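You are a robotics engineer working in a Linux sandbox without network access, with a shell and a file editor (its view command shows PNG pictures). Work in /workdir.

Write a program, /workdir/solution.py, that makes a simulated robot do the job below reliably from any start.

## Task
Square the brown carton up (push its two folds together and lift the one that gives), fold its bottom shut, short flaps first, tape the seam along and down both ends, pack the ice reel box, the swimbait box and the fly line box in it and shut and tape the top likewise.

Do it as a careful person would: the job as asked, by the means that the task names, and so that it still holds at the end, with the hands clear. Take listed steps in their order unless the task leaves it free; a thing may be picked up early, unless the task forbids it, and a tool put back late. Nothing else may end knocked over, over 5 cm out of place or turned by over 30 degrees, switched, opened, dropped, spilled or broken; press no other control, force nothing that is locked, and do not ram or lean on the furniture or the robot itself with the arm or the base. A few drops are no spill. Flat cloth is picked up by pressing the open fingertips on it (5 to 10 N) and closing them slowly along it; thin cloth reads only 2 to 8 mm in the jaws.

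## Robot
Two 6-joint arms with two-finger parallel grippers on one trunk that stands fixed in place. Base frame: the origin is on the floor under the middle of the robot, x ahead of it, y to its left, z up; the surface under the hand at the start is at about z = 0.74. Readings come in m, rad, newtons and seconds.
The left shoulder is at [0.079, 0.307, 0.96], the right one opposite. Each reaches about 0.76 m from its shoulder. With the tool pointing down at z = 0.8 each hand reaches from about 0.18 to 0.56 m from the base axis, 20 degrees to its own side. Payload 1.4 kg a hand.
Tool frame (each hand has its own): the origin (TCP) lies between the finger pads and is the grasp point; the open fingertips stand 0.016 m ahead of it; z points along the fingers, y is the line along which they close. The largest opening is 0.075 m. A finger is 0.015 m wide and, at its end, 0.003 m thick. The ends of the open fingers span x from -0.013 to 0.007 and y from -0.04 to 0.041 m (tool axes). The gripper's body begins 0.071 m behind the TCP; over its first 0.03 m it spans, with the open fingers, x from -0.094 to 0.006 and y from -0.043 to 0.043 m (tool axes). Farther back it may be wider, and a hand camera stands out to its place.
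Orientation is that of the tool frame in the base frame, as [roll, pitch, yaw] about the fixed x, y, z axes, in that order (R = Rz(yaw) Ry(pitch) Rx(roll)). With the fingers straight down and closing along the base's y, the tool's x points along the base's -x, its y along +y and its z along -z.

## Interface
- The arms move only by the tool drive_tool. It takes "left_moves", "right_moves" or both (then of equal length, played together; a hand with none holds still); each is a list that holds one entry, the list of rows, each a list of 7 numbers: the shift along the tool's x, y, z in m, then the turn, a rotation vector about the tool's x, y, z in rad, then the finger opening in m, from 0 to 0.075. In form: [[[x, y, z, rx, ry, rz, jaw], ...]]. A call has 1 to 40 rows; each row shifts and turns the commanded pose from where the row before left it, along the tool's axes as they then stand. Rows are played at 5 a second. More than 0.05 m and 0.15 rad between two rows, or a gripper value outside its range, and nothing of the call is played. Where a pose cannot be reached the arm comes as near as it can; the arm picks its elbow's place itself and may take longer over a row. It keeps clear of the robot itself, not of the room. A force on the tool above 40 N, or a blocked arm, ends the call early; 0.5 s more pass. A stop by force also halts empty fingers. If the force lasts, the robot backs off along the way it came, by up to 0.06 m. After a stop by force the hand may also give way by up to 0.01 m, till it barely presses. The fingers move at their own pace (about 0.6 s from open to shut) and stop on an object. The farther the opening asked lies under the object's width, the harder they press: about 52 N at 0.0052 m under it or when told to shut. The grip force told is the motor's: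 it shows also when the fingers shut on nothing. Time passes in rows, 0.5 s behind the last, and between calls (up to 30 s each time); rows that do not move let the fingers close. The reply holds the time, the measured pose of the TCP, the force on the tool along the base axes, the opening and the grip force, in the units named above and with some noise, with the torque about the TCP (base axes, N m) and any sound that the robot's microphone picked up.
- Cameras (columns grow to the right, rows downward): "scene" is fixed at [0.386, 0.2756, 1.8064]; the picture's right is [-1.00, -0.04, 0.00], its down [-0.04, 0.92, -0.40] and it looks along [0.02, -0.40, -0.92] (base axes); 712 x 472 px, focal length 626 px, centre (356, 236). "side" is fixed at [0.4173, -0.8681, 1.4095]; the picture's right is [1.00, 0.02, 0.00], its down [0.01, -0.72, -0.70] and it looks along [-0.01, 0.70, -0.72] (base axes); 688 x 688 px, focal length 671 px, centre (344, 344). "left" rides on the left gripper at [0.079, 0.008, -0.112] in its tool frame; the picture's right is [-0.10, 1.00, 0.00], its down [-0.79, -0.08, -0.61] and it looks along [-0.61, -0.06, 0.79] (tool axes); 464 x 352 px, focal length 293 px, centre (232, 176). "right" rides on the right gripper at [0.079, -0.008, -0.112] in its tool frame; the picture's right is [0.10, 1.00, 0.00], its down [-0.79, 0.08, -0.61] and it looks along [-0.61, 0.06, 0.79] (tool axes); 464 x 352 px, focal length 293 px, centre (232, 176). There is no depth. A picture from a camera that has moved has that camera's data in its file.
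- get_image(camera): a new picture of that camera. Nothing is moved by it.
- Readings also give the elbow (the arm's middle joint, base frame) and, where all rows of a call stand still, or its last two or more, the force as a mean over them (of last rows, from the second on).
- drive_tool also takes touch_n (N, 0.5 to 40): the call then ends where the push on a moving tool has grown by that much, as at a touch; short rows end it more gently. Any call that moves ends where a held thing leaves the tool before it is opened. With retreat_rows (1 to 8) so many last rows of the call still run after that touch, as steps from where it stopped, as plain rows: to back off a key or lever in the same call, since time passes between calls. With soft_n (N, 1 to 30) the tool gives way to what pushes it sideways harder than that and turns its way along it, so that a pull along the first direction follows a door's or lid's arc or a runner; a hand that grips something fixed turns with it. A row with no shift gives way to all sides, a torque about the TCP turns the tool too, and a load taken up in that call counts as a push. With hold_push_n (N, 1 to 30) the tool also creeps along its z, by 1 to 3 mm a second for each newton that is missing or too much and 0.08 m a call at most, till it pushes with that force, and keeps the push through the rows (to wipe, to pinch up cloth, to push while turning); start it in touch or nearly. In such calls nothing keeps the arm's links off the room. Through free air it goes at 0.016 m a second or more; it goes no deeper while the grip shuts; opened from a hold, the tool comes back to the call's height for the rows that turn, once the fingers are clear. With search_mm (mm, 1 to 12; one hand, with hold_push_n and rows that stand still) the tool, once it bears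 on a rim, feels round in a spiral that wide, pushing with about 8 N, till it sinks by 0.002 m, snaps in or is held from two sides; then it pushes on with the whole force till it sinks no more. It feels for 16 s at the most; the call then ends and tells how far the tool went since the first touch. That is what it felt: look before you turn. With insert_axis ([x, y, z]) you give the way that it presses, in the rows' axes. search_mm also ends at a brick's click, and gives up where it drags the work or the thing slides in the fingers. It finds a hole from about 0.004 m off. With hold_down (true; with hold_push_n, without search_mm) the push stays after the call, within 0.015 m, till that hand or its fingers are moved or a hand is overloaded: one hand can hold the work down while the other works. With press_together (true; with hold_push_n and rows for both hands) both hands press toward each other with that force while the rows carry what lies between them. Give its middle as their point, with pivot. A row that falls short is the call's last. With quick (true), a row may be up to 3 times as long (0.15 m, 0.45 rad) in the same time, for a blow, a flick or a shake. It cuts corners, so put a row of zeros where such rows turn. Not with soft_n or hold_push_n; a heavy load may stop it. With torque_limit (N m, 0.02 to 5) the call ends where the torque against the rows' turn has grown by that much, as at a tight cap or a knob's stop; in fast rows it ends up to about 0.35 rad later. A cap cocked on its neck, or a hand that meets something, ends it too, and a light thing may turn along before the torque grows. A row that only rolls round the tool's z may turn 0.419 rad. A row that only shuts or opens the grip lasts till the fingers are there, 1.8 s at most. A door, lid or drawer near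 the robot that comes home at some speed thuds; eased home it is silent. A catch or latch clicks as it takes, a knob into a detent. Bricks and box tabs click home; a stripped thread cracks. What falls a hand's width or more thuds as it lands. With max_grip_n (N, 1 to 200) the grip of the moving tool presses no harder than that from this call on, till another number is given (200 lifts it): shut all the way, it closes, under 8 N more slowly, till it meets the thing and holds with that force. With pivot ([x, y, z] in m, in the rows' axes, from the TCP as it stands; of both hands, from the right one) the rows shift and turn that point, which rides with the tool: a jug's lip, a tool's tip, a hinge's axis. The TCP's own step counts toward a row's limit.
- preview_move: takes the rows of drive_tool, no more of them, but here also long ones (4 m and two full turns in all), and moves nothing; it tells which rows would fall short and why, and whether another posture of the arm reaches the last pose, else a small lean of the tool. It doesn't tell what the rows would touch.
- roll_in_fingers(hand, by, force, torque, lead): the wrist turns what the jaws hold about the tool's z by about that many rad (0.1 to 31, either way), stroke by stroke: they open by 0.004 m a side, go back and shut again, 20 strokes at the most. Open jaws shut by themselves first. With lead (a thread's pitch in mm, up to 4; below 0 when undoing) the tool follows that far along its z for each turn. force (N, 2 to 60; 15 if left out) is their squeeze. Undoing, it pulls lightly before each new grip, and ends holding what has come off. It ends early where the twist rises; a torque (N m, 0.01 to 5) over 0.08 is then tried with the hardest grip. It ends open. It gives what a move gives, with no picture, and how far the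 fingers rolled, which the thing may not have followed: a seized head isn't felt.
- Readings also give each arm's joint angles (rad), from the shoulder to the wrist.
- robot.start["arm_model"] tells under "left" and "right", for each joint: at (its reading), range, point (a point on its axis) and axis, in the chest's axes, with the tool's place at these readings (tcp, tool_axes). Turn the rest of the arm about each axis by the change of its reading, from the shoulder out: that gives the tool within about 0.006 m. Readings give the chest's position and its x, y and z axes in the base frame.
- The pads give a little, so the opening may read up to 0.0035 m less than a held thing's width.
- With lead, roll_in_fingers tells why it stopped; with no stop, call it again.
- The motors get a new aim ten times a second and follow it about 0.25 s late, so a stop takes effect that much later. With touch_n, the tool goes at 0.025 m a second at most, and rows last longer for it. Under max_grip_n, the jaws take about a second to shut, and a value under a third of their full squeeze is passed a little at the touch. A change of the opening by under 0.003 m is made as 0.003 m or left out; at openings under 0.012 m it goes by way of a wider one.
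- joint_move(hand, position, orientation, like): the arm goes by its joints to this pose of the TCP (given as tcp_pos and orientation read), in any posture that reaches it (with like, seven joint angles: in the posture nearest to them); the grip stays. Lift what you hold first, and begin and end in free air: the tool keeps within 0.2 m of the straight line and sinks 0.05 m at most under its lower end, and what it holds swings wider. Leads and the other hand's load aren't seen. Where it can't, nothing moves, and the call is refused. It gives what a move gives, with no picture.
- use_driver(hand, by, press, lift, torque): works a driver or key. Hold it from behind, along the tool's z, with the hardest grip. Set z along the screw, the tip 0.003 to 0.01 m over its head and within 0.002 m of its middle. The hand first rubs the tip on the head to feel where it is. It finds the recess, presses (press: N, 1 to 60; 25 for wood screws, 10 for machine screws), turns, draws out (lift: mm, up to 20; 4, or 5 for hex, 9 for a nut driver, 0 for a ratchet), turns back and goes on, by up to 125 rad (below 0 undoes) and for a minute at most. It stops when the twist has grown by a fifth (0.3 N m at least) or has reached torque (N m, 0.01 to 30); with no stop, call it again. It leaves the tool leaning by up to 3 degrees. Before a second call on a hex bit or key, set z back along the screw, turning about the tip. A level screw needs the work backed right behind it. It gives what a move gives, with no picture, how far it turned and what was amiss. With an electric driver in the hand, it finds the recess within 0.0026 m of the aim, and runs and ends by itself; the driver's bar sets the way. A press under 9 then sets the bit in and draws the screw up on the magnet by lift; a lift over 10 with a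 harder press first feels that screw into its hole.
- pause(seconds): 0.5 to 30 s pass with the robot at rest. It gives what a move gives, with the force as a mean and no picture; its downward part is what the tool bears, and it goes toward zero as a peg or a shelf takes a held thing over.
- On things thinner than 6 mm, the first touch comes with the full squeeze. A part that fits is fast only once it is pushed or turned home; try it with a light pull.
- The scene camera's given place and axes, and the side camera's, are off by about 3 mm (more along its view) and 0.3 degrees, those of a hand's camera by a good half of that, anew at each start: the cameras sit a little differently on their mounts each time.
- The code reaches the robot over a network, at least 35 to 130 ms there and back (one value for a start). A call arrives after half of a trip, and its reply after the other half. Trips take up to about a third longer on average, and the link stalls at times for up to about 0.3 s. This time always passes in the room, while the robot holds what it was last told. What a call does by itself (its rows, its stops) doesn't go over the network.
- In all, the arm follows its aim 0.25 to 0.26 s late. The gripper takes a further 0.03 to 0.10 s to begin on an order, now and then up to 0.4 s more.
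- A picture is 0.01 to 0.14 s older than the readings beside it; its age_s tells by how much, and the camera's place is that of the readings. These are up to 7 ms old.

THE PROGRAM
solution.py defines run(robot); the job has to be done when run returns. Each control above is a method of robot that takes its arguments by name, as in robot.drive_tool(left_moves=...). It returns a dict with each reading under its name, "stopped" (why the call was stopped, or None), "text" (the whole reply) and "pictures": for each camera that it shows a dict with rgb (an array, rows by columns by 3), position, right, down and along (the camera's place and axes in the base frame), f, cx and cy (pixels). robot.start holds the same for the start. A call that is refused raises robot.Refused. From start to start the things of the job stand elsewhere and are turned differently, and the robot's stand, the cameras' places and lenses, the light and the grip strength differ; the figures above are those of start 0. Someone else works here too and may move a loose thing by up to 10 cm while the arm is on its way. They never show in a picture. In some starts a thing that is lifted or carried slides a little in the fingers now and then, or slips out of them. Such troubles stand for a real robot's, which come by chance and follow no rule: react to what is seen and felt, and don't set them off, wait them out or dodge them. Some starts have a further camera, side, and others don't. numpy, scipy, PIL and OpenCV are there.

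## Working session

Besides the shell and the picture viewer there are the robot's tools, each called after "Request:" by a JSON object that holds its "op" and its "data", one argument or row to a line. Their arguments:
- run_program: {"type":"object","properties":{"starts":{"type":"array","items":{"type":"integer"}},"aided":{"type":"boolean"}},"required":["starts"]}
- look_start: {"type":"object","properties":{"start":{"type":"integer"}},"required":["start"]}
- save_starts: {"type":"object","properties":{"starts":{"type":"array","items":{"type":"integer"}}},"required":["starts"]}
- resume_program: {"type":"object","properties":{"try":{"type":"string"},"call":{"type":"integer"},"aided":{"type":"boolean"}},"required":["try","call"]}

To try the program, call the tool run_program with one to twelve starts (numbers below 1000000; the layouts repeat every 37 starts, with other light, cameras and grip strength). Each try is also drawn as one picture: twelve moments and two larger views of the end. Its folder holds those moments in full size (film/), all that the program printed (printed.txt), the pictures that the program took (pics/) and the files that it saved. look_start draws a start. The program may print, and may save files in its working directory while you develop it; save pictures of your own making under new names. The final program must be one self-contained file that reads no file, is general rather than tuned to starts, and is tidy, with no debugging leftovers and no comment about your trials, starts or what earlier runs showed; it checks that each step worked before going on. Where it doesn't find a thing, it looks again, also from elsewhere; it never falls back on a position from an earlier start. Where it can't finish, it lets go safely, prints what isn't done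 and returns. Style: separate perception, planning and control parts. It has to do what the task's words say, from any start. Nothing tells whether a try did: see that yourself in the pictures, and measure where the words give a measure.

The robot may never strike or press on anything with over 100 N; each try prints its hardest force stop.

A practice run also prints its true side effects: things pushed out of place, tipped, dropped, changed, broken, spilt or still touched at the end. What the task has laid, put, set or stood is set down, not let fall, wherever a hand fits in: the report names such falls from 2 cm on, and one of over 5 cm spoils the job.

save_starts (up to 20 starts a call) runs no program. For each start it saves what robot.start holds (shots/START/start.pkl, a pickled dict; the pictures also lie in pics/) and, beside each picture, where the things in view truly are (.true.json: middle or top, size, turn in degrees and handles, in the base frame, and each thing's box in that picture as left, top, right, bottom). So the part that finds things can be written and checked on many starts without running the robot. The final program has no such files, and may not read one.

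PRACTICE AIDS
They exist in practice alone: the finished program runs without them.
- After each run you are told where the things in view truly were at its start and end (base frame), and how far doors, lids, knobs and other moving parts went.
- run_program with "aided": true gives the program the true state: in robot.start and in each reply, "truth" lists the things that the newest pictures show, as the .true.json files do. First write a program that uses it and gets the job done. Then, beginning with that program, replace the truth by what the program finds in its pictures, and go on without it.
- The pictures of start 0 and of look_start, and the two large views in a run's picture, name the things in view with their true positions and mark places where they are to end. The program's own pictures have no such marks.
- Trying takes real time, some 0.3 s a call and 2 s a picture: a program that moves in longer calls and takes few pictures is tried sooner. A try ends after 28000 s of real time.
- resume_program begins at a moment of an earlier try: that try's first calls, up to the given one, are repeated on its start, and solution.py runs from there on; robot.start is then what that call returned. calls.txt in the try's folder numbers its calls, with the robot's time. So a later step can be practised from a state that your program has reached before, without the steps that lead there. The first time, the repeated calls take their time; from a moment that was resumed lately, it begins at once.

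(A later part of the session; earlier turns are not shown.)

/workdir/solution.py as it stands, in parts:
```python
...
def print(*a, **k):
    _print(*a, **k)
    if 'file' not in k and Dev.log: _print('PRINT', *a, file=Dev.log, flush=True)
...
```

```bash
cd /workdir && ls && cat dev/final.sh && wc -l src/*
```

```text
clean_100.py
clean_105.py
cov
dev
exp
old
pics
runs
shots
solution.py
src
start0
v
#!/bin/bash
# the clean build
cd /workdir; python3 - <<'P'
import glob
s=''.join(open(f).read() for f in sorted(glob.glob('src/*.py'))).rstrip()+'\n'
compile(s,'solution.py','exec'); open('solution.py','w').write(s)
P
   125 src/10_geometry.py
    91 src/20_arm.py
   219 src/22_shapes.py
   119 src/25_clearance.py
   206 src/30_vision.py
   355 src/32_finding.py
   161 src/40_scene.py
    80 src/42_plan_looks.py
   119 src/43_plan_flat.py
   189 src/44_plan_flaps.py
   114 src/45_plan_carry.py
   175 src/46_plan_items.py
   140 src/47_plan_gun.py
   135 src/48_plan_tape.py
   134 src/49_plan_places.py
   190 src/60_rig.py
   235 src/62_lookout.py
   553 src/70_job.py
  3340 total
```

```bash
cd /workdir && bash dev/final.sh && python3 dev/lint.py; cp solution.py clean_118.py; cp -r src /tmp/src_118; awk 'length>120' solution.py | wc -l; python3 -c "print([(s,s%37) for s in list(range(235,251))+list(range(252,256))+list(range(257,300))])"
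```

```text
unused []
local unused sliding_ways {'_hand'}
3341 lines; >120: 0 >125: 0 max 120
dups []
0
[(235, 13), (236, 14), (237, 15), (238, 16), (239, 17), (240, 18), (241, 19), (242, 20), (243, 21), (244, 22), (245, 23), (246, 24), (247, 25), (248, 26), (249, 27), (250, 28), (252, 30), (253, 31), (254, 32), (255, 33), (257, 35), (258, 36), (259, 0), (260, 1), (261, 2), (262, 3), (263, 4), (264, 5), (265, 6), (266, 7), (267, 8), (268, 9), (269, 10), (270, 11), (271, 12), (272, 13), (273, 14), (274, 15), (275, 16), (276, 17), (277, 18), (278, 19), (279, 20), (280, 21), (281, 22), (282, 23), (283, 24), (284, 25), (285, 26), (286, 27), (287, 28), (288, 29), (289, 30), (290, 31), (291, 32), (292, 33), (293, 34), (294, 35), (295, 36), (296, 0), (297, 1), (298, 2), (299, 3)]
```

Request:
{"op": "run_program", "data": {
  "starts": [235,236,237,238,239,240,241,242,243,244,245,246],
  "aided": false
}}

```text
start 235: the program ran to its end; ended at 1240 s after 715 calls; force stops 0; side effects: none; picture: runs/118_start235/film.png
truly, at the start (base frame, m): brown carton middle [0.276, -0.104, 0.742], turned -73.0 degrees; ice reel box middle [0.213, 0.13, 0.76], turned -167.0 degrees; brown carton inside top [0.233, -0.117, 0.818], turned -73.0 degrees; swimbait box middle [0.317, 0.164, 0.755], turned 105.0 degrees; fly line box middle [0.433, 0.229, 0.757], turned -36.0 degrees; brown carton back wall middle [0.32, -0.247, 0.751], turned to 178.0 degrees (shut 90.0, open 0.0); brown carton back top flap middle [0.405, -0.22, 0.751], turned to 0.0 degrees (shut 90.0, open 0.0); brown carton right wall middle [0.331, -0.28, 0.744], turned to 2.0 degrees (shut 90.0, open 0.0); brown carton right top flap middle [0.412, -0.255, 0.744], turned to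 -0.0 degrees (shut 90.0, open 0.0); brown carton front top flap middle [0.36, -0.077, 0.742], turned to 0.0 degrees (shut 90.0, open 0.0); brown carton back bottom flap middle [0.236, -0.273, 0.751], turned to 0.0 degrees (shut 90.0, open 0.0); brown carton left wall middle [0.265, -0.07, 0.748], turned to 2.0 degrees (shut 90.0, open 0.0); brown carton left top flap middle [0.346, -0.045, 0.748], turned to 0.0 degrees (shut 90.0, open 0.0); brown carton right bottom flap middle [0.25, -0.306, 0.744], turned to -0.0 degrees (shut 90.0, open 0.0); brown carton front bottom flap middle [0.191, -0.13, 0.742], turned to 0.0 degrees (shut 90.0, open 0.0); brown carton left bottom flap middle [0.184, -0.095, 0.748], turned to 0.0 degrees (shut 90.0, open 0.0)
truly, at the end (base frame, m): brown carton middle [0.436, -0.134, 0.792], turned -55.0 degrees; brown carton back top flap middle [0.345, -0.205, 0.843], turned to 90.3 degrees (shut 90.0, open 0.0); brown carton right top flap middle [0.415, -0.242, 0.839], turned to 90.1 degrees (shut 90.0, open 0.0); brown carton back wall middle [0.313, -0.227, 0.792], turned to 92.6 degrees (shut 90.0, open 0.0); brown carton front top flap middle [0.405, -0.156, 0.843], turned to 90.3 degrees (shut 90.0, open 0.0); brown carton right wall middle [0.438, -0.272, 0.792], turned to 87.4 degrees (shut 90.0, open 0.0); brown carton left top flap middle [0.334, -0.119, 0.839], turned to 90.5 degrees (shut 90.0, open 0.0); red tape gun middle [0.342, -0.559, 0.769], turned 24.0 degrees; brown carton left wall middle [0.311, -0.089, 0.792], turned to 87.4 degrees (shut 90.0, open 0.0)
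truly, parts that move: brown carton back wall turns from 90 (shut) to 0 (open) degrees: 178 at the start, 45 to 178 on the way, 92.6 at the end; brown carton back top flap turns from 90 (shut) to 0 (open) degrees: 0 at the start, -1.3 to 90.4 on the way, 90.3 at the end; brown carton right wall turns from 90 (shut) to 0 (open) degrees: 2 at the start, 2 to 135 on the way, 87.4 at the end; brown carton right top flap turns from 90 (shut) to 0 (open) degrees: -0 at the start, -5.2 to 148.4 on the way, 90.1 at the end; brown carton front top flap turns from 90 (shut) to 0 (open) degrees: 0 at the start, -0.3 to 90.3 on the way, 90.3 at the end; brown carton back bottom flap turns from 90 (shut) to 0 (open) degrees: 0 at the start, 0 to 90.3 on the way, 90.2 at the end; brown carton left wall turns from 90 (shut) to 0 (open) degrees: 2 at the start, 2 to 135 on the way, 87.4 at the end; brown carton left top flap turns from 90 (shut) to 0 (open) degrees: 0 at the start, -0.3 to 149.9 on the way, 90.5 at the end
trying again: the arms find no way to tape the seam
The carton is packed and taped shut.

start 236: the program ran to its end; ended at 1175 s after 660 calls; force stops 0; side effects: none; picture: runs/118_start236/film.png
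truly, at the start (base frame, m): brown carton middle [0.372, -0.064, 0.742], turned -92.0 degrees; ice reel box middle [0.549, 0.236, 0.76], turned -57.0 degrees; brown carton inside top [0.327, -0.062, 0.818], turned -92.0 degrees; swimbait box middle [0.433, 0.18, 0.755], turned 68.0 degrees; fly line box middle [0.56, 0.12, 0.757], turned 0.0 degrees; brown carton back wall middle [0.366, -0.214, 0.751], turned to 178.0 degrees (shut 90.0, open 0.0); brown carton back bottom flap middle [0.277, -0.21, 0.751], turned to 0.0 degrees (shut 90.0, open 0.0); brown carton back top flap middle [0.455, -0.217, 0.751], turned to 0.0 degrees (shut 90.0, open 0.0); brown carton left wall middle [0.373, -0.029, 0.748], turned to 2.0 degrees (shut 90.0, open 0.0); brown carton front bottom flap middle [0.283, -0.06, 0.742], turned to 0.0 degrees (shut 90.0, open 0.0); brown carton front top flap middle [0.46, -0.067, 0.742], turned to 0.0 degrees (shut 90.0, open 0.0); brown carton left bottom flap middle [0.288, -0.025, 0.748], turned to 0.0 degrees (shut 90.0, open 0.0); brown carton left top flap middle [0.458, -0.032, 0.748], turned to 0.0 degrees (shut 90.0, open 0.0); red tape gun middle [0.464, -0.496, 0.769], turned 10.0 degrees; carton leaflet middle [0.773, -0.072, 0.873], turned -86.0 degrees
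truly, at the end (base frame, m): brown carton middle [0.465, -0.119, 0.792], turned -39.0 degrees; brown carton back wall middle [0.372, -0.242, 0.792], turned to 92.5 degrees (shut 90.0, open 0.0); brown carton back top flap middle [0.396, -0.213, 0.843], turned to 90.3 degrees (shut 90.0, open 0.0); red tape gun middle [0.464, -0.496, 0.769], turned 11.0 degrees; brown carton right top flap middle [0.475, -0.229, 0.839], turned to 90.1 degrees (shut 90.0, open 0.0); brown carton left top flap middle [0.363, -0.133, 0.839], turned to 90.3 degrees (shut 90.0, open 0.0); brown carton right wall middle [0.505, -0.252, 0.792], turned to 87.5 degrees (shut 90.0, open 0.0); brown carton front top flap middle [0.441, -0.149, 0.843], turned to 90.3 degrees (shut 90.0, open 0.0); brown carton left wall middle [0.332, -0.11, 0.792], turned to 87.5 degrees (shut 90.0, open 0.0); brown carton front bottom flap middle [0.441, -0.149, 0.742], turned to 90.0 degrees (shut 90.0, open 0.0)
truly, parts that move: brown carton back wall turns from 90 (shut) to 0 (open) degrees: 178 at the start, 45 to 178 on the way, 92.5 at the end; brown carton back bottom flap turns from 90 (shut) to 0 (open) degrees: 0 at the start, 0 to 90.3 on the way, 90 at the end; brown carton back top flap turns from 90 (shut) to 0 (open) degrees: 0 at the start, -0.7 to 90.4 on the way, 90.3 at the end; brown carton left wall turns from 90 (shut) to 0 (open) degrees: 2 at the start, 2 to 135 on the way, 87.5 at the end; brown carton front bottom flap turns from 90 (shut) to 0 (open) degrees: 0 at the start, 0 to 90.3 on the way, 90 at the end; brown carton front top flap turns from 90 (shut) to 0 (open) degrees: 0 at the start, 0 to 90.3 on the way, 90.3 at the end; brown carton left bottom flap turns from 90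 (shut) to 0 (open) degrees: 0 at the start, -5.2 to 147.4 on the way, 89.7 at the end; brown carton left top flap turns from 90 (shut) to 0 (open) degrees: 0 at the start, 0 to 147.9 on the way, 90.3 at the end
The carton is packed and taped shut.

start 237: the program ran to its end; ended at 1119 s after 643 calls; force stops 0; side effects: none; picture: runs/118_start237/film.png
truly, at the start (base frame, m): ice reel box middle [0.463, 0.122, 0.76], turned -85.0 degrees; brown carton inside top [0.345, -0.045, 0.818], turned -90.0 degrees; swimbait box middle [0.456, 0.289, 0.755], turned -173.0 degrees; fly line box middle [0.561, 0.193, 0.757], turned -163.0 degrees; brown carton front bottom flap middle [0.301, -0.045, 0.742], turned to 0.0 degrees (shut 90.0, open 0.0); brown carton back bottom flap middle [0.301, -0.195, 0.751], turned to 0.0 degrees (shut 90.0, open 0.0); brown carton left bottom flap middle [0.305, -0.01, 0.748], turned to 0.0 degrees (shut 90.0, open 0.0); brown carton back wall middle [0.39, -0.195, 0.751], turned to 178.0 degrees (shut 90.0, open 0.0); brown carton left wall middle [0.39, -0.01, 0.748], turned to 2.0 degrees (shut 90.0, open 0.0); brown carton right bottom flap middle [0.305, -0.23, 0.744], turned to -0.0 degrees (shut 90.0, open 0.0); brown carton right wall middle [0.39, -0.23, 0.744], turned to 2.0 degrees (shut 90.0, open 0.0); brown carton front top flap middle [0.479, -0.045, 0.742], turned to 0.0 degrees (shut 90.0, open 0.0); brown carton back top flap middle [0.479, -0.195, 0.751], turned to 0.0 degrees (shut 90.0, open 0.0); brown carton left top flap middle [0.475, -0.01, 0.748], turned to 0.0 degrees (shut 90.0, open 0.0); brown carton right top flap middle [0.475, -0.23, 0.744], turned to -0.0 degrees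 (shut 90.0, open 0.0); red tape gun middle [0.414, -0.446, 0.769], turned 10.0 degrees
truly, at the end (base frame, m): brown carton middle [0.472, -0.119, 0.792], turned -37.0 degrees; red tape gun middle [0.414, -0.45, 0.769], turned 10.0 degrees; brown carton back top flap middle [0.408, -0.215, 0.843], turned to 90.3 degrees (shut 90.0, open 0.0); brown carton back wall middle [0.385, -0.246, 0.792], turned to 92.6 degrees (shut 90.0, open 0.0); brown carton right top flap middle [0.486, -0.228, 0.839], turned to 90.1 degrees (shut 90.0, open 0.0); brown carton left top flap middle [0.37, -0.137, 0.839], turned to 90.0 degrees (shut 90.0, open 0.0); brown carton front top flap middle [0.449, -0.15, 0.843], turned to 90.3 degrees (shut 90.0, open 0.0); brown carton back bottom flap middle [0.408, -0.215, 0.742], turned to 90.0 degrees (shut 90.0, open 0.0); brown carton right wall middle [0.518, -0.25, 0.792], turned to 87.4 degrees (shut 90.0, open 0.0); brown carton left wall middle [0.339, -0.116, 0.792], turned to 87.4 degrees (shut 90.0, open 0.0)
truly, parts that move: brown carton front bottom flap turns from 90 (shut) to 0 (open) degrees: 0 at the start, -0.1 to 90.3 on the way, 90 at the end; brown carton back bottom flap turns from 90 (shut) to 0 (open) degrees: 0 at the start, 0 to 90.3 on the way, 90 at the end; brown carton left bottom flap turns from 90 (shut) to 0 (open) degrees: 0 at the start, -5.3 to 147.4 on the way, 89.7 at the end; brown carton back wall turns from 90 (shut) to 0 (open) degrees: 178 at the start, 45 to 178 on the way, 92.6 at the end; brown carton left wall turns from 90 (shut) to 0 (open) degrees: 2 at the start, 2 to 135 on the way, 87.4 at the end; brown carton right bottom flap turns from 90 (shut) to 0 (open) degrees: -0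 at the start, -0 to 146 on the way, 89.7 at the end; brown carton right wall turns from 90 (shut) to 0 (open) degrees: 2 at the start, 2 to 135 on the way, 87.4 at the end; brown carton front top flap turns from 90 (shut) to 0 (open) degrees: 0 at the start, -0.7 to 90.3 on the way, 90.3 at the end
The carton is packed and taped shut.

start 238: the program ran to its end; ended at 1214 s after 695 calls; force stops 0; side effects: none; picture: runs/118_start238/film.png
truly, at the start (base frame, m): brown carton middle [0.499, -0.126, 0.742], turned -78.0 degrees; ice reel box middle [0.498, 0.075, 0.76], turned -73.0 degrees; brown carton inside top [0.455, -0.135, 0.818], turned -78.0 degrees; swimbait box middle [0.624, 0.073, 0.755], turned -47.0 degrees; fly line box middle [0.571, 0.24, 0.757], turned -104.0 degrees; brown carton left bottom flap middle [0.408, -0.11, 0.748], turned to 0.0 degrees (shut 90.0, open 0.0); brown carton front bottom flap middle [0.412, -0.145, 0.742], turned to 0.0 degrees (shut 90.0, open 0.0); brown carton back bottom flap middle [0.444, -0.291, 0.751], turned to 0.0 degrees (shut 90.0, open 0.0); brown carton left wall middle [0.491, -0.092, 0.748], turned to 2.0 degrees (shut 90.0, open 0.0); brown carton right bottom flap middle [0.455, -0.325, 0.744], turned to -0.0 degrees (shut 90.0, open 0.0); brown carton back wall middle [0.531, -0.272, 0.751], turned to 178.0 degrees (shut 90.0, open 0.0); brown carton right wall middle [0.538, -0.307, 0.744], turned to 2.0 degrees (shut 90.0, open 0.0); brown carton left top flap middle [0.574, -0.074, 0.748], turned to 0.0 degrees (shut 90.0, open 0.0); brown carton front top flap middle [0.586, -0.107, 0.742], turned to 0.0 degrees (shut 90.0, open 0.0); brown carton back top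 flap middle [0.618, -0.253, 0.751], turned to 0.0 degrees (shut 90.0, open 0.0); brown carton right top flap middle [0.621, -0.289, 0.744], turned to -0.0 degrees (shut 90.0, open 0.0)
truly, at the end (base frame, m): brown carton middle [0.511, -0.121, 0.792], turned -38.0 degrees; brown carton back top flap middle [0.445, -0.216, 0.843], turned to 90.3 degrees (shut 90.0, open 0.0); brown carton back wall middle [0.422, -0.246, 0.792], turned to 92.6 degrees (shut 90.0, open 0.0)
truly, parts that move: brown carton left bottom flap turns from 90 (shut) to 0 (open) degrees: 0 at the start, -5.2 to 147.9 on the way, 89.7 at the end; brown carton front bottom flap turns from 90 (shut) to 0 (open) degrees: 0 at the start, 0 to 90.3 on the way, 90 at the end; brown carton back bottom flap turns from 90 (shut) to 0 (open) degrees: 0 at the start, 0 to 90.3 on the way, 90 at the end; brown carton left wall turns from 90 (shut) to 0 (open) degrees: 2 at the start, 2 to 135 on the way, 87.4 at the end; brown carton right bottom flap turns from 90 (shut) to 0 (open) degrees: -0 at the start, -0.1 to 146.8 on the way, 89.7 at the end; brown carton back wall turns from 90 (shut) to 0 (open) degrees: 178 at the start, 45 to 178 on the way, 92.6 at the end; brown carton right wall turns from 90 (shut) to 0 (open) degrees: 2 at the start, 2 to 135 on the way, 87.4 at the end; brown carton left top flap turns from 90 (shut) to 0 (open) degrees: 0 at the start, 0 to 148.8 on the way, 90.1 at the end
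trying again: left hand out of reach, approached as far as the arm can: row 8 (row 8: the arm can't take that pose from this posture; short by 0.01 m and 0.017 rad)
The carton is packed and taped shut.

start 239: the program ran to its end; ended at 1146 s after 653 calls; force stops 0; side effects: none; picture: runs/118_start239/film.png
truly, at the start (base frame, m): brown carton middle [0.311, -0.114, 0.742], turned -69.0 degrees; ice reel box middle [0.282, 0.111, 0.76], turned 175.0 degrees; brown carton inside top [0.27, -0.129, 0.818], turned -69.0 degrees; swimbait box middle [0.321, 0.254, 0.755], turned -82.0 degrees; fly line box middle [0.443, 0.109, 0.757], turned 125.0 degrees; brown carton left wall middle [0.299, -0.081, 0.748], turned to 2.0 degrees (shut 90.0, open 0.0); brown carton left bottom flap middle [0.22, -0.11, 0.748], turned to 0.0 degrees (shut 90.0, open 0.0); brown carton front bottom flap middle [0.228, -0.145, 0.742], turned to 0.0 degrees (shut 90.0, open 0.0); brown carton left top flap middle [0.379, -0.051, 0.748], turned to 0.0 degrees (shut 90.0, open 0.0); brown carton front top flap middle [0.395, -0.082, 0.742], turned to 0.0 degrees (shut 90.0, open 0.0); brown carton back wall middle [0.364, -0.254, 0.751], turned to 178.0 degrees (shut 90.0, open 0.0); brown carton back bottom flap middle [0.281, -0.285, 0.751], turned to 0.0 degrees (shut 90.0, open 0.0); brown carton back top flap middle [0.447, -0.223, 0.751], turned to 0.0 degrees (shut 90.0, open 0.0); brown carton right wall middle [0.376, -0.287, 0.744], turned to 2.0 degrees (shut 90.0, open 0.0); brown carton right bottom flap middle [0.297, -0.317, 0.744], turned to -0.0 degrees (shut 90.0, open 0.0); brown carton right top flap middle [0.456, -0.257, 0.744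], turned to -0.0 degrees (shut 90.0, open 0.0)
truly, at the end (base frame, m): brown carton middle [0.466, -0.121, 0.792], turned -38.0 degrees; red tape gun middle [0.369, -0.498, 0.769], turned 12.0 degrees; brown carton back top flap middle [0.4, -0.216, 0.843], turned to 90.3 degrees (shut 90.0, open 0.0); brown carton back wall middle [0.377, -0.246, 0.792], turned to 92.6 degrees (shut 90.0, open 0.0); brown carton right top flap middle [0.479, -0.23, 0.839], turned to 90.1 degrees (shut 90.0, open 0.0); brown carton left top flap middle [0.364, -0.137, 0.839], turned to 90.0 degrees (shut 90.0, open 0.0); brown carton front top flap middle [0.443, -0.151, 0.843], turned to 90.3 degrees (shut 90.0, open 0.0); brown carton right wall middle [0.51, -0.253, 0.792], turned to 87.4 degrees (shut 90.0, open 0.0); brown carton back bottom flap middle [0.4, -0.216, 0.742], turned to 90.0 degrees (shut 90.0, open 0.0); brown carton left wall middle [0.333, -0.115, 0.792], turned to 87.4 degrees (shut 90.0, open 0.0)
truly, parts that move: brown carton left wall turns from 90 (shut) to 0 (open) degrees: 2 at the start, 2 to 135 on the way, 87.4 at the end; brown carton left bottom flap turns from 90 (shut) to 0 (open) degrees: 0 at the start, -5.2 to 146.7 on the way, 89.7 at the end; brown carton front bottom flap turns from 90 (shut) to 0 (open) degrees: 0 at the start, -1.5 to 90.3 on the way, 90 at the end; brown carton left top flap turns from 90 (shut) to 0 (open) degrees: 0 at the start, 0 to 145.6 on the way, 90 at the end; brown carton front top flap turns from 90 (shut) to 0 (open) degrees: 0 at the start, -0.9 to 90.3 on the way, 90.3 at the end; brown carton back wall turns from 90 (shut) to 0 (open) degrees: 178 at the start, 45 to 178 on the way, 92.6 at the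 end; brown carton back bottom flap turns from 90 (shut) to 0 (open) degrees: 0 at the start, 0 to 90.3 on the way, 90 at the end; brown carton back top flap turns from 90 (shut) to 0 (open) degrees: 0 at the start, -1.6 to 90.3 on the way, 90.3 at the end
The carton is packed and taped shut.

start 240: the program ran to its end; ended at 1196 s after 684 calls; force stops 0; side effects: none; picture: runs/118_start240/film.png
truly, at the start (base frame, m): brown carton middle [0.49, 0.066, 0.742], turned -106.0 degrees; ice reel box middle [0.317, 0.181, 0.76], turned -147.0 degrees; brown carton inside top [0.447, 0.079, 0.818], turned -106.0 degrees; swimbait box middle [0.49, 0.278, 0.755], turned -155.0 degrees; fly line box middle [0.635, 0.219, 0.757], turned -172.0 degrees; brown carton back bottom flap middle [0.364, -0.054, 0.751], turned to 0.0 degrees (shut 90.0, open 0.0); brown carton right bottom flap middle [0.359, -0.089, 0.744], turned to -0.0 degrees (shut 90.0, open 0.0); brown carton back wall middle [0.45, -0.078, 0.751], turned to 178.0 degrees (shut 90.0, open 0.0); brown carton right wall middle [0.44, -0.112, 0.744], turned to 2.0 degrees (shut 90.0, open 0.0); brown carton left bottom flap middle [0.418, 0.123, 0.748], turned to 0.0 degrees (shut 90.0, open 0.0); brown carton front bottom flap middle [0.405, 0.09, 0.742], turned to 0.0 degrees (shut 90.0, open 0.0); brown carton left wall middle [0.5, 0.1, 0.748], turned to 2.0 degrees (shut 90.0, open 0.0); brown carton back top flap middle [0.535, -0.102, 0.751], turned to 0.0 degrees (shut 90.0, open 0.0); brown carton right top flap middle [0.522, -0.135, 0.744], turned to -0.0 degrees (shut 90.0, open 0.0); brown carton left top flap middle [0.582, 0.077, 0.748], turned to 0.0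 degrees (shut 90.0, open 0.0); brown carton front top flap middle [0.576, 0.043, 0.742], turned to 0.0 degrees (shut 90.0, open 0.0)
truly, at the end (base frame, m): brown carton middle [0.469, -0.126, 0.792], turned -39.0 degrees; brown carton back top flap middle [0.402, -0.22, 0.843], turned to 90.3 degrees (shut 90.0, open 0.0); brown carton right top flap middle [0.48, -0.235, 0.839], turned to 90.1 degrees (shut 90.0, open 0.0); brown carton back wall middle [0.378, -0.25, 0.792], turned to 92.6 degrees (shut 90.0, open 0.0); brown carton left top flap middle [0.367, -0.141, 0.839], turned to 90.3 degrees (shut 90.0, open 0.0); brown carton front top flap middle [0.445, -0.156, 0.843], turned to 90.3 degrees (shut 90.0, open 0.0); brown carton right wall middle [0.511, -0.258, 0.792], turned to 87.4 degrees (shut 90.0, open 0.0); red tape gun middle [0.465, -0.394, 0.769], turned 10.0 degrees; brown carton left wall middle [0.336, -0.118, 0.792], turned to 87.4 degrees (shut 90.0, open 0.0); brown carton back bottom flap middle [0.402, -0.22, 0.742], turned to 90.0 degrees (shut 90.0, open 0.0)
truly, parts that move: brown carton back bottom flap turns from 90 (shut) to 0 (open) degrees: 0 at the start, 0 to 90.3 on the way, 90 at the end; brown carton right bottom flap turns from 90 (shut) to 0 (open) degrees: -0 at the start, -1.1 to 148 on the way, 89.7 at the end; brown carton back wall turns from 90 (shut) to 0 (open) degrees: 178 at the start, 45 to 178 on the way, 92.6 at the end; brown carton right wall turns from 90 (shut) to 0 (open) degrees: 2 at the start, 2 to 135 on the way, 87.4 at the end; brown carton left bottom flap turns from 90 (shut) to 0 (open) degrees: 0 at the start, -5.4 to 148.4 on the way, 89.7 at the end; brown carton front bottom flap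 turns from 90 (shut) to 0 (open) degrees: 0 at the start, 0 to 90.3 on the way, 90.2 at the end; brown carton left wall turns from 90 (shut) to 0 (open) degrees: 2 at the start, 2 to 135 on the way, 87.4 at the end; brown carton back top flap turns from 90 (shut) to 0 (open) degrees: 0 at the start, -1.6 to 90.4 on the way, 90.3 at the end
The carton is packed and taped shut.

start 241: the program ran to its end; ended at 1243 s after 709 calls; force stops 0; side effects: none; picture: runs/118_start241/film.png
truly, at the start (base frame, m): ice reel box middle [0.385, 0.248, 0.76], turned -47.0 degrees; brown carton inside top [0.528, 0.03, 0.818], turned 175.0 degrees; swimbait box middle [0.501, 0.204, 0.755], turned -113.0 degrees; fly line box middle [0.616, 0.187, 0.757], turned 130.0 degrees; brown carton right top flap middle [0.333, -0.083, 0.744], turned to -0.0 degrees (shut 90.0, open 0.0); brown carton back top flap middle [0.368, -0.09, 0.751], turned to 0.0 degrees (shut 90.0, open 0.0); brown carton right wall middle [0.34, 0.001, 0.744], turned to 2.0 degrees (shut 90.0, open 0.0); brown carton back wall middle [0.375, -0.001, 0.751], turned to 178.0 degrees (shut 90.0, open 0.0); brown carton back bottom flap middle [0.382, 0.087, 0.751], turned to 0.0 degrees (shut 90.0, open 0.0); brown carton right bottom flap middle [0.347, 0.086, 0.744], turned to -0.0 degrees (shut 90.0, open 0.0); brown carton front top flap middle [0.517, -0.102, 0.742], turned to 0.0 degrees (shut 90.0, open 0.0); brown carton front bottom flap middle [0.532, 0.075, 0.742], turned to 0.0 degrees (shut 90.0, open 0.0); brown carton left top flap middle [0.552, -0.102, 0.748], turned to 0.0 degrees (shut 90.0, open 0.0); brown carton left wall middle [0.559, -0.017,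 0.748], turned to 2.0 degrees (shut 90.0, open 0.0); brown carton left bottom flap middle [0.566, 0.068, 0.748], turned to 0.0 degrees (shut 90.0, open 0.0)
truly, at the end (base frame, m): brown carton middle [0.463, -0.123, 0.792], turned -40.0 degrees; brown carton back wall middle [0.369, -0.244, 0.792], turned to 92.6 degrees (shut 90.0, open 0.0); brown carton back top flap middle [0.394, -0.215, 0.843], turned to 90.3 degrees (shut 90.0, open 0.0); red tape gun middle [0.517, -0.446, 0.769], turned 10.0 degrees; brown carton right top flap middle [0.472, -0.232, 0.839], turned to 90.0 degrees (shut 90.0, open 0.0); brown carton left top flap middle [0.361, -0.135, 0.839], turned to 90.2 degrees (shut 90.0, open 0.0); brown carton right wall middle [0.502, -0.255, 0.792], turned to 87.4 degrees (shut 90.0, open 0.0); brown carton front top flap middle [0.439, -0.152, 0.843], turned to 90.3 degrees (shut 90.0, open 0.0)
truly, parts that move: brown carton right top flap turns from 90 (shut) to 0 (open) degrees: -0 at the start, -5.4 to 142.9 on the way, 90 at the end; brown carton back top flap turns from 90 (shut) to 0 (open) degrees: 0 at the start, -0.9 to 90.4 on the way, 90.3 at the end; brown carton right wall turns from 90 (shut) to 0 (open) degrees: 2 at the start, 2 to 135 on the way, 87.4 at the end; brown carton back wall turns from 90 (shut) to 0 (open) degrees: 178 at the start, 45 to 178 on the way, 92.6 at the end; brown carton back bottom flap turns from 90 (shut) to 0 (open) degrees: 0 at the start, 0 to 90.3 on the way, 90.2 at the end; brown carton right bottom flap turns from 90 (shut) to 0 (open) degrees: -0 at the start, -0 to 147.2 on the way, 89.7 at the end; brown carton front top flap turns from 90 (shut) to 0 (open) degrees: 0 at the start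, 0 to 90.3 on the way, 90.3 at the end; brown carton front bottom flap turns from 90 (shut) to 0 (open) degrees: 0 at the start, -0.7 to 90.3 on the way, 90 at the end
The carton is packed and taped shut.

start 242: the program ran to its end; ended at 1181 s after 675 calls; force stops 0; side effects: none; picture: runs/118_start242/film.png
truly, at the start (base frame, m): brown carton middle [0.45, -0.042, 0.742], turned -69.0 degrees; ice reel box middle [0.36, 0.321, 0.76], turned 58.0 degrees; brown carton inside top [0.409, -0.058, 0.818], turned -69.0 degrees; swimbait box middle [0.4, 0.188, 0.755], turned 105.0 degrees; fly line box middle [0.543, 0.208, 0.757], turned 125.0 degrees; brown carton left bottom flap middle [0.358, -0.04, 0.748], turned to 0.0 degrees (shut 90.0, open 0.0); brown carton front bottom flap middle [0.367, -0.074, 0.742], turned to 0.0 degrees (shut 90.0, open 0.0); brown carton left wall middle [0.438, -0.009, 0.748], turned to 2.0 degrees (shut 90.0, open 0.0); brown carton back bottom flap middle [0.422, -0.214, 0.751], turned to 0.0 degrees (shut 90.0, open 0.0); brown carton left top flap middle [0.517, 0.021, 0.748], turned to 0.0 degrees (shut 90.0, open 0.0); brown carton right bottom flap middle [0.438, -0.245, 0.744], turned to -0.0 degrees (shut 90.0, open 0.0); brown carton front top flap middle [0.533, -0.01, 0.742], turned to 0.0 degrees (shut 90.0, open 0.0); brown carton back wall middle [0.504, -0.182, 0.751], turned to 178.0 degrees (shut 90.0, open 0.0); brown carton right wall middle [0.517, -0.215, 0.744], turned to 2.0 degrees (shut 90.0, open 0.0); brown carton back top flap middle [0.587, -0.15, 0.751], turned to 0.0 degrees (shut 90.0, open 0.0); brown carton right top flap middle [0.596, -0.184, 0.744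], turned to -0.0 degrees (shut 90.0, open 0.0)
truly, at the end (base frame, m): brown carton middle [0.467, -0.124, 0.792], turned -40.0 degrees; red tape gun middle [0.413, -0.398, 0.769], turned 11.0 degrees; brown carton back wall middle [0.374, -0.247, 0.792], turned to 92.6 degrees (shut 90.0, open 0.0)
truly, parts that move: brown carton left bottom flap turns from 90 (shut) to 0 (open) degrees: 0 at the start, -5.3 to 148 on the way, 89.7 at the end; brown carton front bottom flap turns from 90 (shut) to 0 (open) degrees: 0 at the start, 0 to 90.3 on the way, 90 at the end; brown carton left wall turns from 90 (shut) to 0 (open) degrees: 2 at the start, 2 to 135 on the way, 87.4 at the end; brown carton back bottom flap turns from 90 (shut) to 0 (open) degrees: 0 at the start, -0.7 to 90.4 on the way, 90 at the end; brown carton left top flap turns from 90 (shut) to 0 (open) degrees: 0 at the start, 0 to 148.7 on the way, 90.3 at the end; brown carton right bottom flap turns from 90 (shut) to 0 (open) degrees: -0 at the start, -0 to 148.5 on the way, 89.7 at the end; brown carton front top flap turns from 90 (shut) to 0 (open) degrees: 0 at the start, 0 to 90.3 on the way, 90.3 at the end; brown carton back wall turns from 90 (shut) to 0 (open) degrees: 178 at the start, 45 to 178 on the way, 92.6 at the end
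trying again: the tape gun has slipped out of the fingers
The carton is packed and taped shut.

start 243: the program ran to its end; ended at 1223 s after 731 calls; force stops 0; side effects: none; picture: runs/118_start243/film.png
truly, at the start (base frame, m): brown carton middle [0.374, -0.189, 0.742], turned -78.0 degrees; ice reel box middle [0.36, 0.138, 0.76], turned -50.0 degrees; brown carton inside top [0.33, -0.198, 0.818], turned -78.0 degrees; swimbait box middle [0.523, 0.118, 0.755], turned -87.0 degrees; fly line box middle [0.596, -0.004, 0.757], turned 175.0 degrees; brown carton left wall middle [0.366, -0.154, 0.748], turned to 2.0 degrees (shut 90.0, open 0.0); brown carton back wall middle [0.405, -0.335, 0.751], turned to 178.0 degrees (shut 90.0, open 0.0); brown carton front bottom flap middle [0.287, -0.207, 0.742], turned to 0.0 degrees (shut 90.0, open 0.0); brown carton left bottom flap middle [0.283, -0.172, 0.748], turned to 0.0 degrees (shut 90.0, open 0.0); brown carton front top flap middle [0.461, -0.17, 0.742], turned to 0.0 degrees (shut 90.0, open 0.0); brown carton left top flap middle [0.45, -0.137, 0.748], turned to 0.0 degrees (shut 90.0, open 0.0); brown carton back bottom flap middle [0.318, -0.354, 0.751], turned to 0.0 degrees (shut 90.0, open 0.0); brown carton back top flap middle [0.492, -0.317, 0.751], turned to 0.0 degrees (shut 90.0, open 0.0); brown carton right wall middle [0.412, -0.37, 0.744], turned to 2.0 degrees (shut 90.0, open 0.0); brown carton right bottom flap middle [0.329, -0.387, 0.744], turned to -0.0 degrees (shut 90.0, open 0.0); brown carton right top flap middle [0.495, -0.352, 0.744], turned to -0.0 degrees (shut 90.0, open 0.0)
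truly, at the end (base frame, m): brown carton middle [0.471, -0.121, 0.792], turned -36.0 degrees; brown carton back wall middle [0.384, -0.248, 0.792], turned to 92.1 degrees (shut 90.0, open 0.0); brown carton back top flap middle [0.407, -0.217, 0.843], turned to 90.3 degrees (shut 90.0, open 0.0)
truly, parts that move: brown carton left wall turns from 90 (shut) to 0 (open) degrees: 2 at the start, 2 to 135 on the way, 87.9 at the end; brown carton back wall turns from 90 (shut) to 0 (open) degrees: 178 at the start, 45 to 178 on the way, 92.1 at the end; brown carton front bottom flap turns from 90 (shut) to 0 (open) degrees: 0 at the start, -0.7 to 90.3 on the way, 90 at the end; brown carton left bottom flap turns from 90 (shut) to 0 (open) degrees: 0 at the start, -5.3 to 148.4 on the way, 89.7 at the end; brown carton front top flap turns from 90 (shut) to 0 (open) degrees: 0 at the start, 0 to 90.3 on the way, 90.3 at the end; brown carton left top flap turns from 90 (shut) to 0 (open) degrees: 0 at the start, 0 to 148.4 on the way, 90.3 at the end; brown carton back bottom flap turns from 90 (shut) to 0 (open) degrees: 0 at the start, 0 to 90.3 on the way, 90 at the end; brown carton back top flap turns from 90 (shut) to 0 (open) degrees: 0 at the start, -1.8 to 90.4 on the way, 90.3 at the end
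trying again: the fly line box has slipped out of the fingers
trying again: the swimbait box has slipped out of the fingers
The carton is packed and taped shut.

start 244: the program ran to its end; ended at 1141 s after 655 calls; force stops 0; side effects: none; picture: runs/118_start244/film.png
truly, at the start (base frame, m): brown carton middle [0.387, -0.055, 0.742], turned -68.0 degrees; ice reel box middle [0.411, 0.157, 0.76], turned -82.0 degrees; brown carton inside top [0.345, -0.072, 0.818], turned -68.0 degrees; swimbait box middle [0.596, 0.135, 0.755], turned -114.0 degrees; fly line box middle [0.534, 0.308, 0.757], turned -68.0 degrees; brown carton back bottom flap middle [0.359, -0.227, 0.751], turned to 0.0 degrees (shut 90.0, open 0.0); brown carton back wall middle [0.442, -0.195, 0.751], turned to 178.0 degrees (shut 90.0, open 0.0); brown carton front bottom flap middle [0.304, -0.088, 0.742], turned to 0.0 degrees (shut 90.0, open 0.0); brown carton right bottom flap middle [0.376, -0.259, 0.744], turned to -0.0 degrees (shut 90.0, open 0.0); brown carton right wall middle [0.455, -0.228, 0.744], turned to 2.0 degrees (shut 90.0, open 0.0); brown carton left bottom flap middle [0.295, -0.054, 0.748], turned to 0.0 degrees (shut 90.0, open 0.0); brown carton left wall middle [0.374, -0.023, 0.748], turned to 2.0 degrees (shut 90.0, open 0.0); brown carton back top flap middle [0.525, -0.162, 0.751], turned to 0.0 degrees (shut 90.0, open 0.0); brown carton right top flap middle [0.534, -0.196, 0.744], turned to -0.0 degrees (shut 90.0, open 0.0); brown carton front top flap middle [0.47, -0.023, 0.742], turned to 0.0 degrees (shut 90.0, open 0.0); brown carton left top flap middle [0.453, 0.009, 0.748], turned to 0.0 degrees (shut 90.0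, open 0.0)
truly, at the end (base frame, m): brown carton middle [0.469, -0.116, 0.792], turned -39.0 degrees; red tape gun middle [0.414, -0.446, 0.769], turned 10.0 degrees; brown carton back top flap middle [0.401, -0.209, 0.843], turned to 90.3 degrees (shut 90.0, open 0.0); brown carton back wall middle [0.378, -0.239, 0.792], turned to 92.3 degrees (shut 90.0, open 0.0); brown carton right top flap middle [0.48, -0.224, 0.839], turned to 90.2 degrees (shut 90.0, open 0.0); brown carton left top flap middle [0.367, -0.13, 0.839], turned to 90.0 degrees (shut 90.0, open 0.0); brown carton front top flap middle [0.445, -0.145, 0.843], turned to 90.3 degrees (shut 90.0, open 0.0); brown carton right wall middle [0.511, -0.247, 0.792], turned to 87.7 degrees (shut 90.0, open 0.0); brown carton back bottom flap middle [0.401, -0.209, 0.742], turned to 90.0 degrees (shut 90.0, open 0.0); brown carton left wall middle [0.336, -0.108, 0.792], turned to 87.7 degrees (shut 90.0, open 0.0)
truly, parts that move: brown carton back bottom flap turns from 90 (shut) to 0 (open) degrees: 0 at the start, 0 to 90.3 on the way, 90 at the end; brown carton back wall turns from 90 (shut) to 0 (open) degrees: 178 at the start, 45 to 178 on the way, 92.3 at the end; brown carton front bottom flap turns from 90 (shut) to 0 (open) degrees: 0 at the start, -1.5 to 90.3 on the way, 90 at the end; brown carton right bottom flap turns from 90 (shut) to 0 (open) degrees: -0 at the start, -0.5 to 147.4 on the way, 89.7 at the end; brown carton right wall turns from 90 (shut) to 0 (open) degrees: 2 at the start, 2 to 135 on the way, 87.7 at the end; brown carton left bottom flap turns from 90 (shut) to 0 (open) degrees: 0 at the start, -5.3 to 148.8 on the way, 89.7 at the end; brown carton left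 wall turns from 90 (shut) to 0 (open) degrees: 2 at the start, 2 to 135 on the way, 87.7 at the end; brown carton back top flap turns from 90 (shut) to 0 (open) degrees: 0 at the start, -1.4 to 90.4 on the way, 90.3 at the end
The carton is packed and taped shut.

start 245: the program ran to its end; ended at 1257 s after 732 calls; force stops 0; side effects: none; picture: runs/118_start245/film.png
truly, at the start (base frame, m): brown carton middle [0.44, -0.095, 0.742], turned -90.0 degrees; ice reel box middle [0.359, 0.189, 0.76], turned 97.0 degrees; brown carton inside top [0.395, -0.095, 0.818], turned -90.0 degrees; swimbait box middle [0.571, 0.227, 0.755], turned -9.0 degrees; fly line box middle [0.593, 0.119, 0.757], turned 122.0 degrees; brown carton left bottom flap middle [0.355, -0.06, 0.748], turned to 0.0 degrees (shut 90.0, open 0.0); brown carton front bottom flap middle [0.351, -0.095, 0.742], turned to 0.0 degrees (shut 90.0, open 0.0); brown carton back bottom flap middle [0.351, -0.245, 0.751], turned to 0.0 degrees (shut 90.0, open 0.0); brown carton left wall middle [0.44, -0.06, 0.748], turned to 2.0 degrees (shut 90.0, open 0.0); brown carton right bottom flap middle [0.355, -0.28, 0.744], turned to -0.0 degrees (shut 90.0, open 0.0); brown carton back wall middle [0.44, -0.245, 0.751], turned to 178.0 degrees (shut 90.0, open 0.0); brown carton right wall middle [0.44, -0.28, 0.744], turned to 2.0 degrees (shut 90.0, open 0.0); brown carton left top flap middle [0.525, -0.06, 0.748], turned to 0.0 degrees (shut 90.0, open 0.0); brown carton front top flap middle [0.529, -0.095, 0.742], turned to 0.0 degrees (shut 90.0, open 0.0); brown carton back top flap middle [0.529, -0.245, 0.751], turned to 0.0 degrees (shut 90.0, open 0.0);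 brown carton right top flap middle [0.525, -0.28, 0.744], turned to -0.0 degrees (shut 90.0, open 0.0)
truly, at the end (base frame, m): brown carton middle [0.468, -0.12, 0.792], turned -41.0 degrees; brown carton back top flap middle [0.397, -0.211, 0.843], turned to 90.3 degrees (shut 90.0, open 0.0); brown carton back wall middle [0.371, -0.24, 0.792], turned to 92.6 degrees (shut 90.0, open 0.0); brown carton right top flap middle [0.474, -0.23, 0.839], turned to 90.1 degrees (shut 90.0, open 0.0); brown carton left top flap middle [0.365, -0.131, 0.839], turned to 90.0 degrees (shut 90.0, open 0.0); brown carton front top flap middle [0.443, -0.149, 0.843], turned to 90.3 degrees (shut 90.0, open 0.0); red tape gun middle [0.464, -0.496, 0.769], turned 10.0 degrees; brown carton right wall middle [0.504, -0.254, 0.792], turned to 87.4 degrees (shut 90.0, open 0.0); brown carton left wall middle [0.335, -0.107, 0.792], turned to 87.4 degrees (shut 90.0, open 0.0)
truly, parts that move: brown carton left bottom flap turns from 90 (shut) to 0 (open) degrees: 0 at the start, -5.2 to 146.4 on the way, 89.7 at the end; brown carton front bottom flap turns from 90 (shut) to 0 (open) degrees: 0 at the start, -0.6 to 90.3 on the way, 90 at the end; brown carton back bottom flap turns from 90 (shut) to 0 (open) degrees: 0 at the start, 0 to 90.4 on the way, 90 at the end; brown carton left wall turns from 90 (shut) to 0 (open) degrees: 2 at the start, 2 to 135 on the way, 87.4 at the end; brown carton right bottom flap turns from 90 (shut) to 0 (open) degrees: -0 at the start, -0.1 to 146.6 on the way, 89.7 at the end; brown carton back wall turns from 90 (shut) to 0 (open) degrees: 178 at the start, 45 to 178 on the way, 92.6 at the end; brown carton right wall turns from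 90 (shut) to 0 (open) degrees: 2 at the start, 2 to 135 on the way, 87.4 at the end; brown carton left top flap turns from 90 (shut) to 0 (open) degrees: 0 at the start, 0 to 146.6 on the way, 90 at the end
The carton is packed and taped shut.

start 246: the program ran to its end; ended at 1419 s after 806 calls; force stops 0; side effects: none; picture: runs/118_start246/film.png
truly, at the start (base frame, m): brown carton middle [0.405, -0.07, 0.742], turned -98.0 degrees; ice reel box middle [0.431, 0.128, 0.76], turned 173.0 degrees; brown carton inside top [0.361, -0.063, 0.818], turned -98.0 degrees; swimbait box middle [0.524, 0.296, 0.755], turned 167.0 degrees; fly line box middle [0.589, 0.112, 0.757], turned -52.0 degrees; brown carton front bottom flap middle [0.317, -0.057, 0.742], turned to 0.0 degrees (shut 90.0, open 0.0); brown carton left bottom flap middle [0.326, -0.023, 0.748], turned to 0.0 degrees (shut 90.0, open 0.0); brown carton left wall middle [0.41, -0.035, 0.748], turned to 2.0 degrees (shut 90.0, open 0.0); brown carton back bottom flap middle [0.295, -0.205, 0.751], turned to 0.0 degrees (shut 90.0, open 0.0); brown carton back wall middle [0.383, -0.218, 0.751], turned to 178.0 degrees (shut 90.0, open 0.0); brown carton right bottom flap middle [0.294, -0.24, 0.744], turned to -0.0 degrees (shut 90.0, open 0.0); brown carton left top flap middle [0.494, -0.047, 0.748], turned to 0.0 degrees (shut 90.0, open 0.0); brown carton front top flap middle [0.493, -0.083, 0.742], turned to 0.0 degrees (shut 90.0, open 0.0); brown carton right wall middle [0.378, -0.253, 0.744], turned to 2.0 degrees (shut 90.0, open 0.0); brown carton back top flap middle [0.471, -0.231, 0.751], turned to 0.0 degrees (shut 90.0, open 0.0); brown carton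 right top flap middle [0.462, -0.265, 0.744], turned to -0.0 degrees (shut 90.0, open 0.0)
truly, at the end (base frame, m): brown carton middle [0.388, -0.252, 0.792], turned 143.0 degrees; brown carton front top flap middle [0.411, -0.221, 0.843], turned to 90.3 degrees (shut 90.0, open 0.0); red tape gun middle [0.468, -0.449, 0.769], turned 10.0 degrees; brown carton left top flap middle [0.491, -0.234, 0.839], turned to 90.0 degrees (shut 90.0, open 0.0); brown carton right top flap middle [0.375, -0.144, 0.839], turned to 90.0 degrees (shut 90.0, open 0.0); brown carton back top flap middle [0.454, -0.157, 0.843], turned to 90.3 degrees (shut 90.0, open 0.0); brown carton left wall middle [0.522, -0.256, 0.792], turned to 88.2 degrees (shut 90.0, open 0.0); brown carton right wall middle [0.344, -0.121, 0.792], turned to 88.2 degrees (shut 90.0, open 0.0)
truly, parts that move: brown carton front bottom flap turns from 90 (shut) to 0 (open) degrees: 0 at the start, -1.5 to 90.3 on the way, 90 at the end; brown carton left bottom flap turns from 90 (shut) to 0 (open) degrees: 0 at the start, -5.3 to 147.9 on the way, 89.7 at the end; brown carton left wall turns from 90 (shut) to 0 (open) degrees: 2 at the start, 2 to 135 on the way, 88.2 at the end; brown carton back bottom flap turns from 90 (shut) to 0 (open) degrees: 0 at the start, 0 to 90.3 on the way, 90 at the end; brown carton back wall turns from 90 (shut) to 0 (open) degrees: 178 at the start, 45 to 178 on the way, 91.8 at the end; brown carton right bottom flap turns from 90 (shut) to 0 (open) degrees: -0 at the start, -0.4 to 146.9 on the way, 89.7 at the end; brown carton left top flap turns from 90 (shut) to 0 (open) degrees: 0 at the start, -1.9 to 142.8 on the way, 90 at the end; brown carton front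 top flap turns from 90 (shut) to 0 (open) degrees: 0 at the start, 0 to 90.3 on the way, 90.3 at the end
trying again: the ice reel box has slipped out of the fingers
The carton is packed and taped shut.
```

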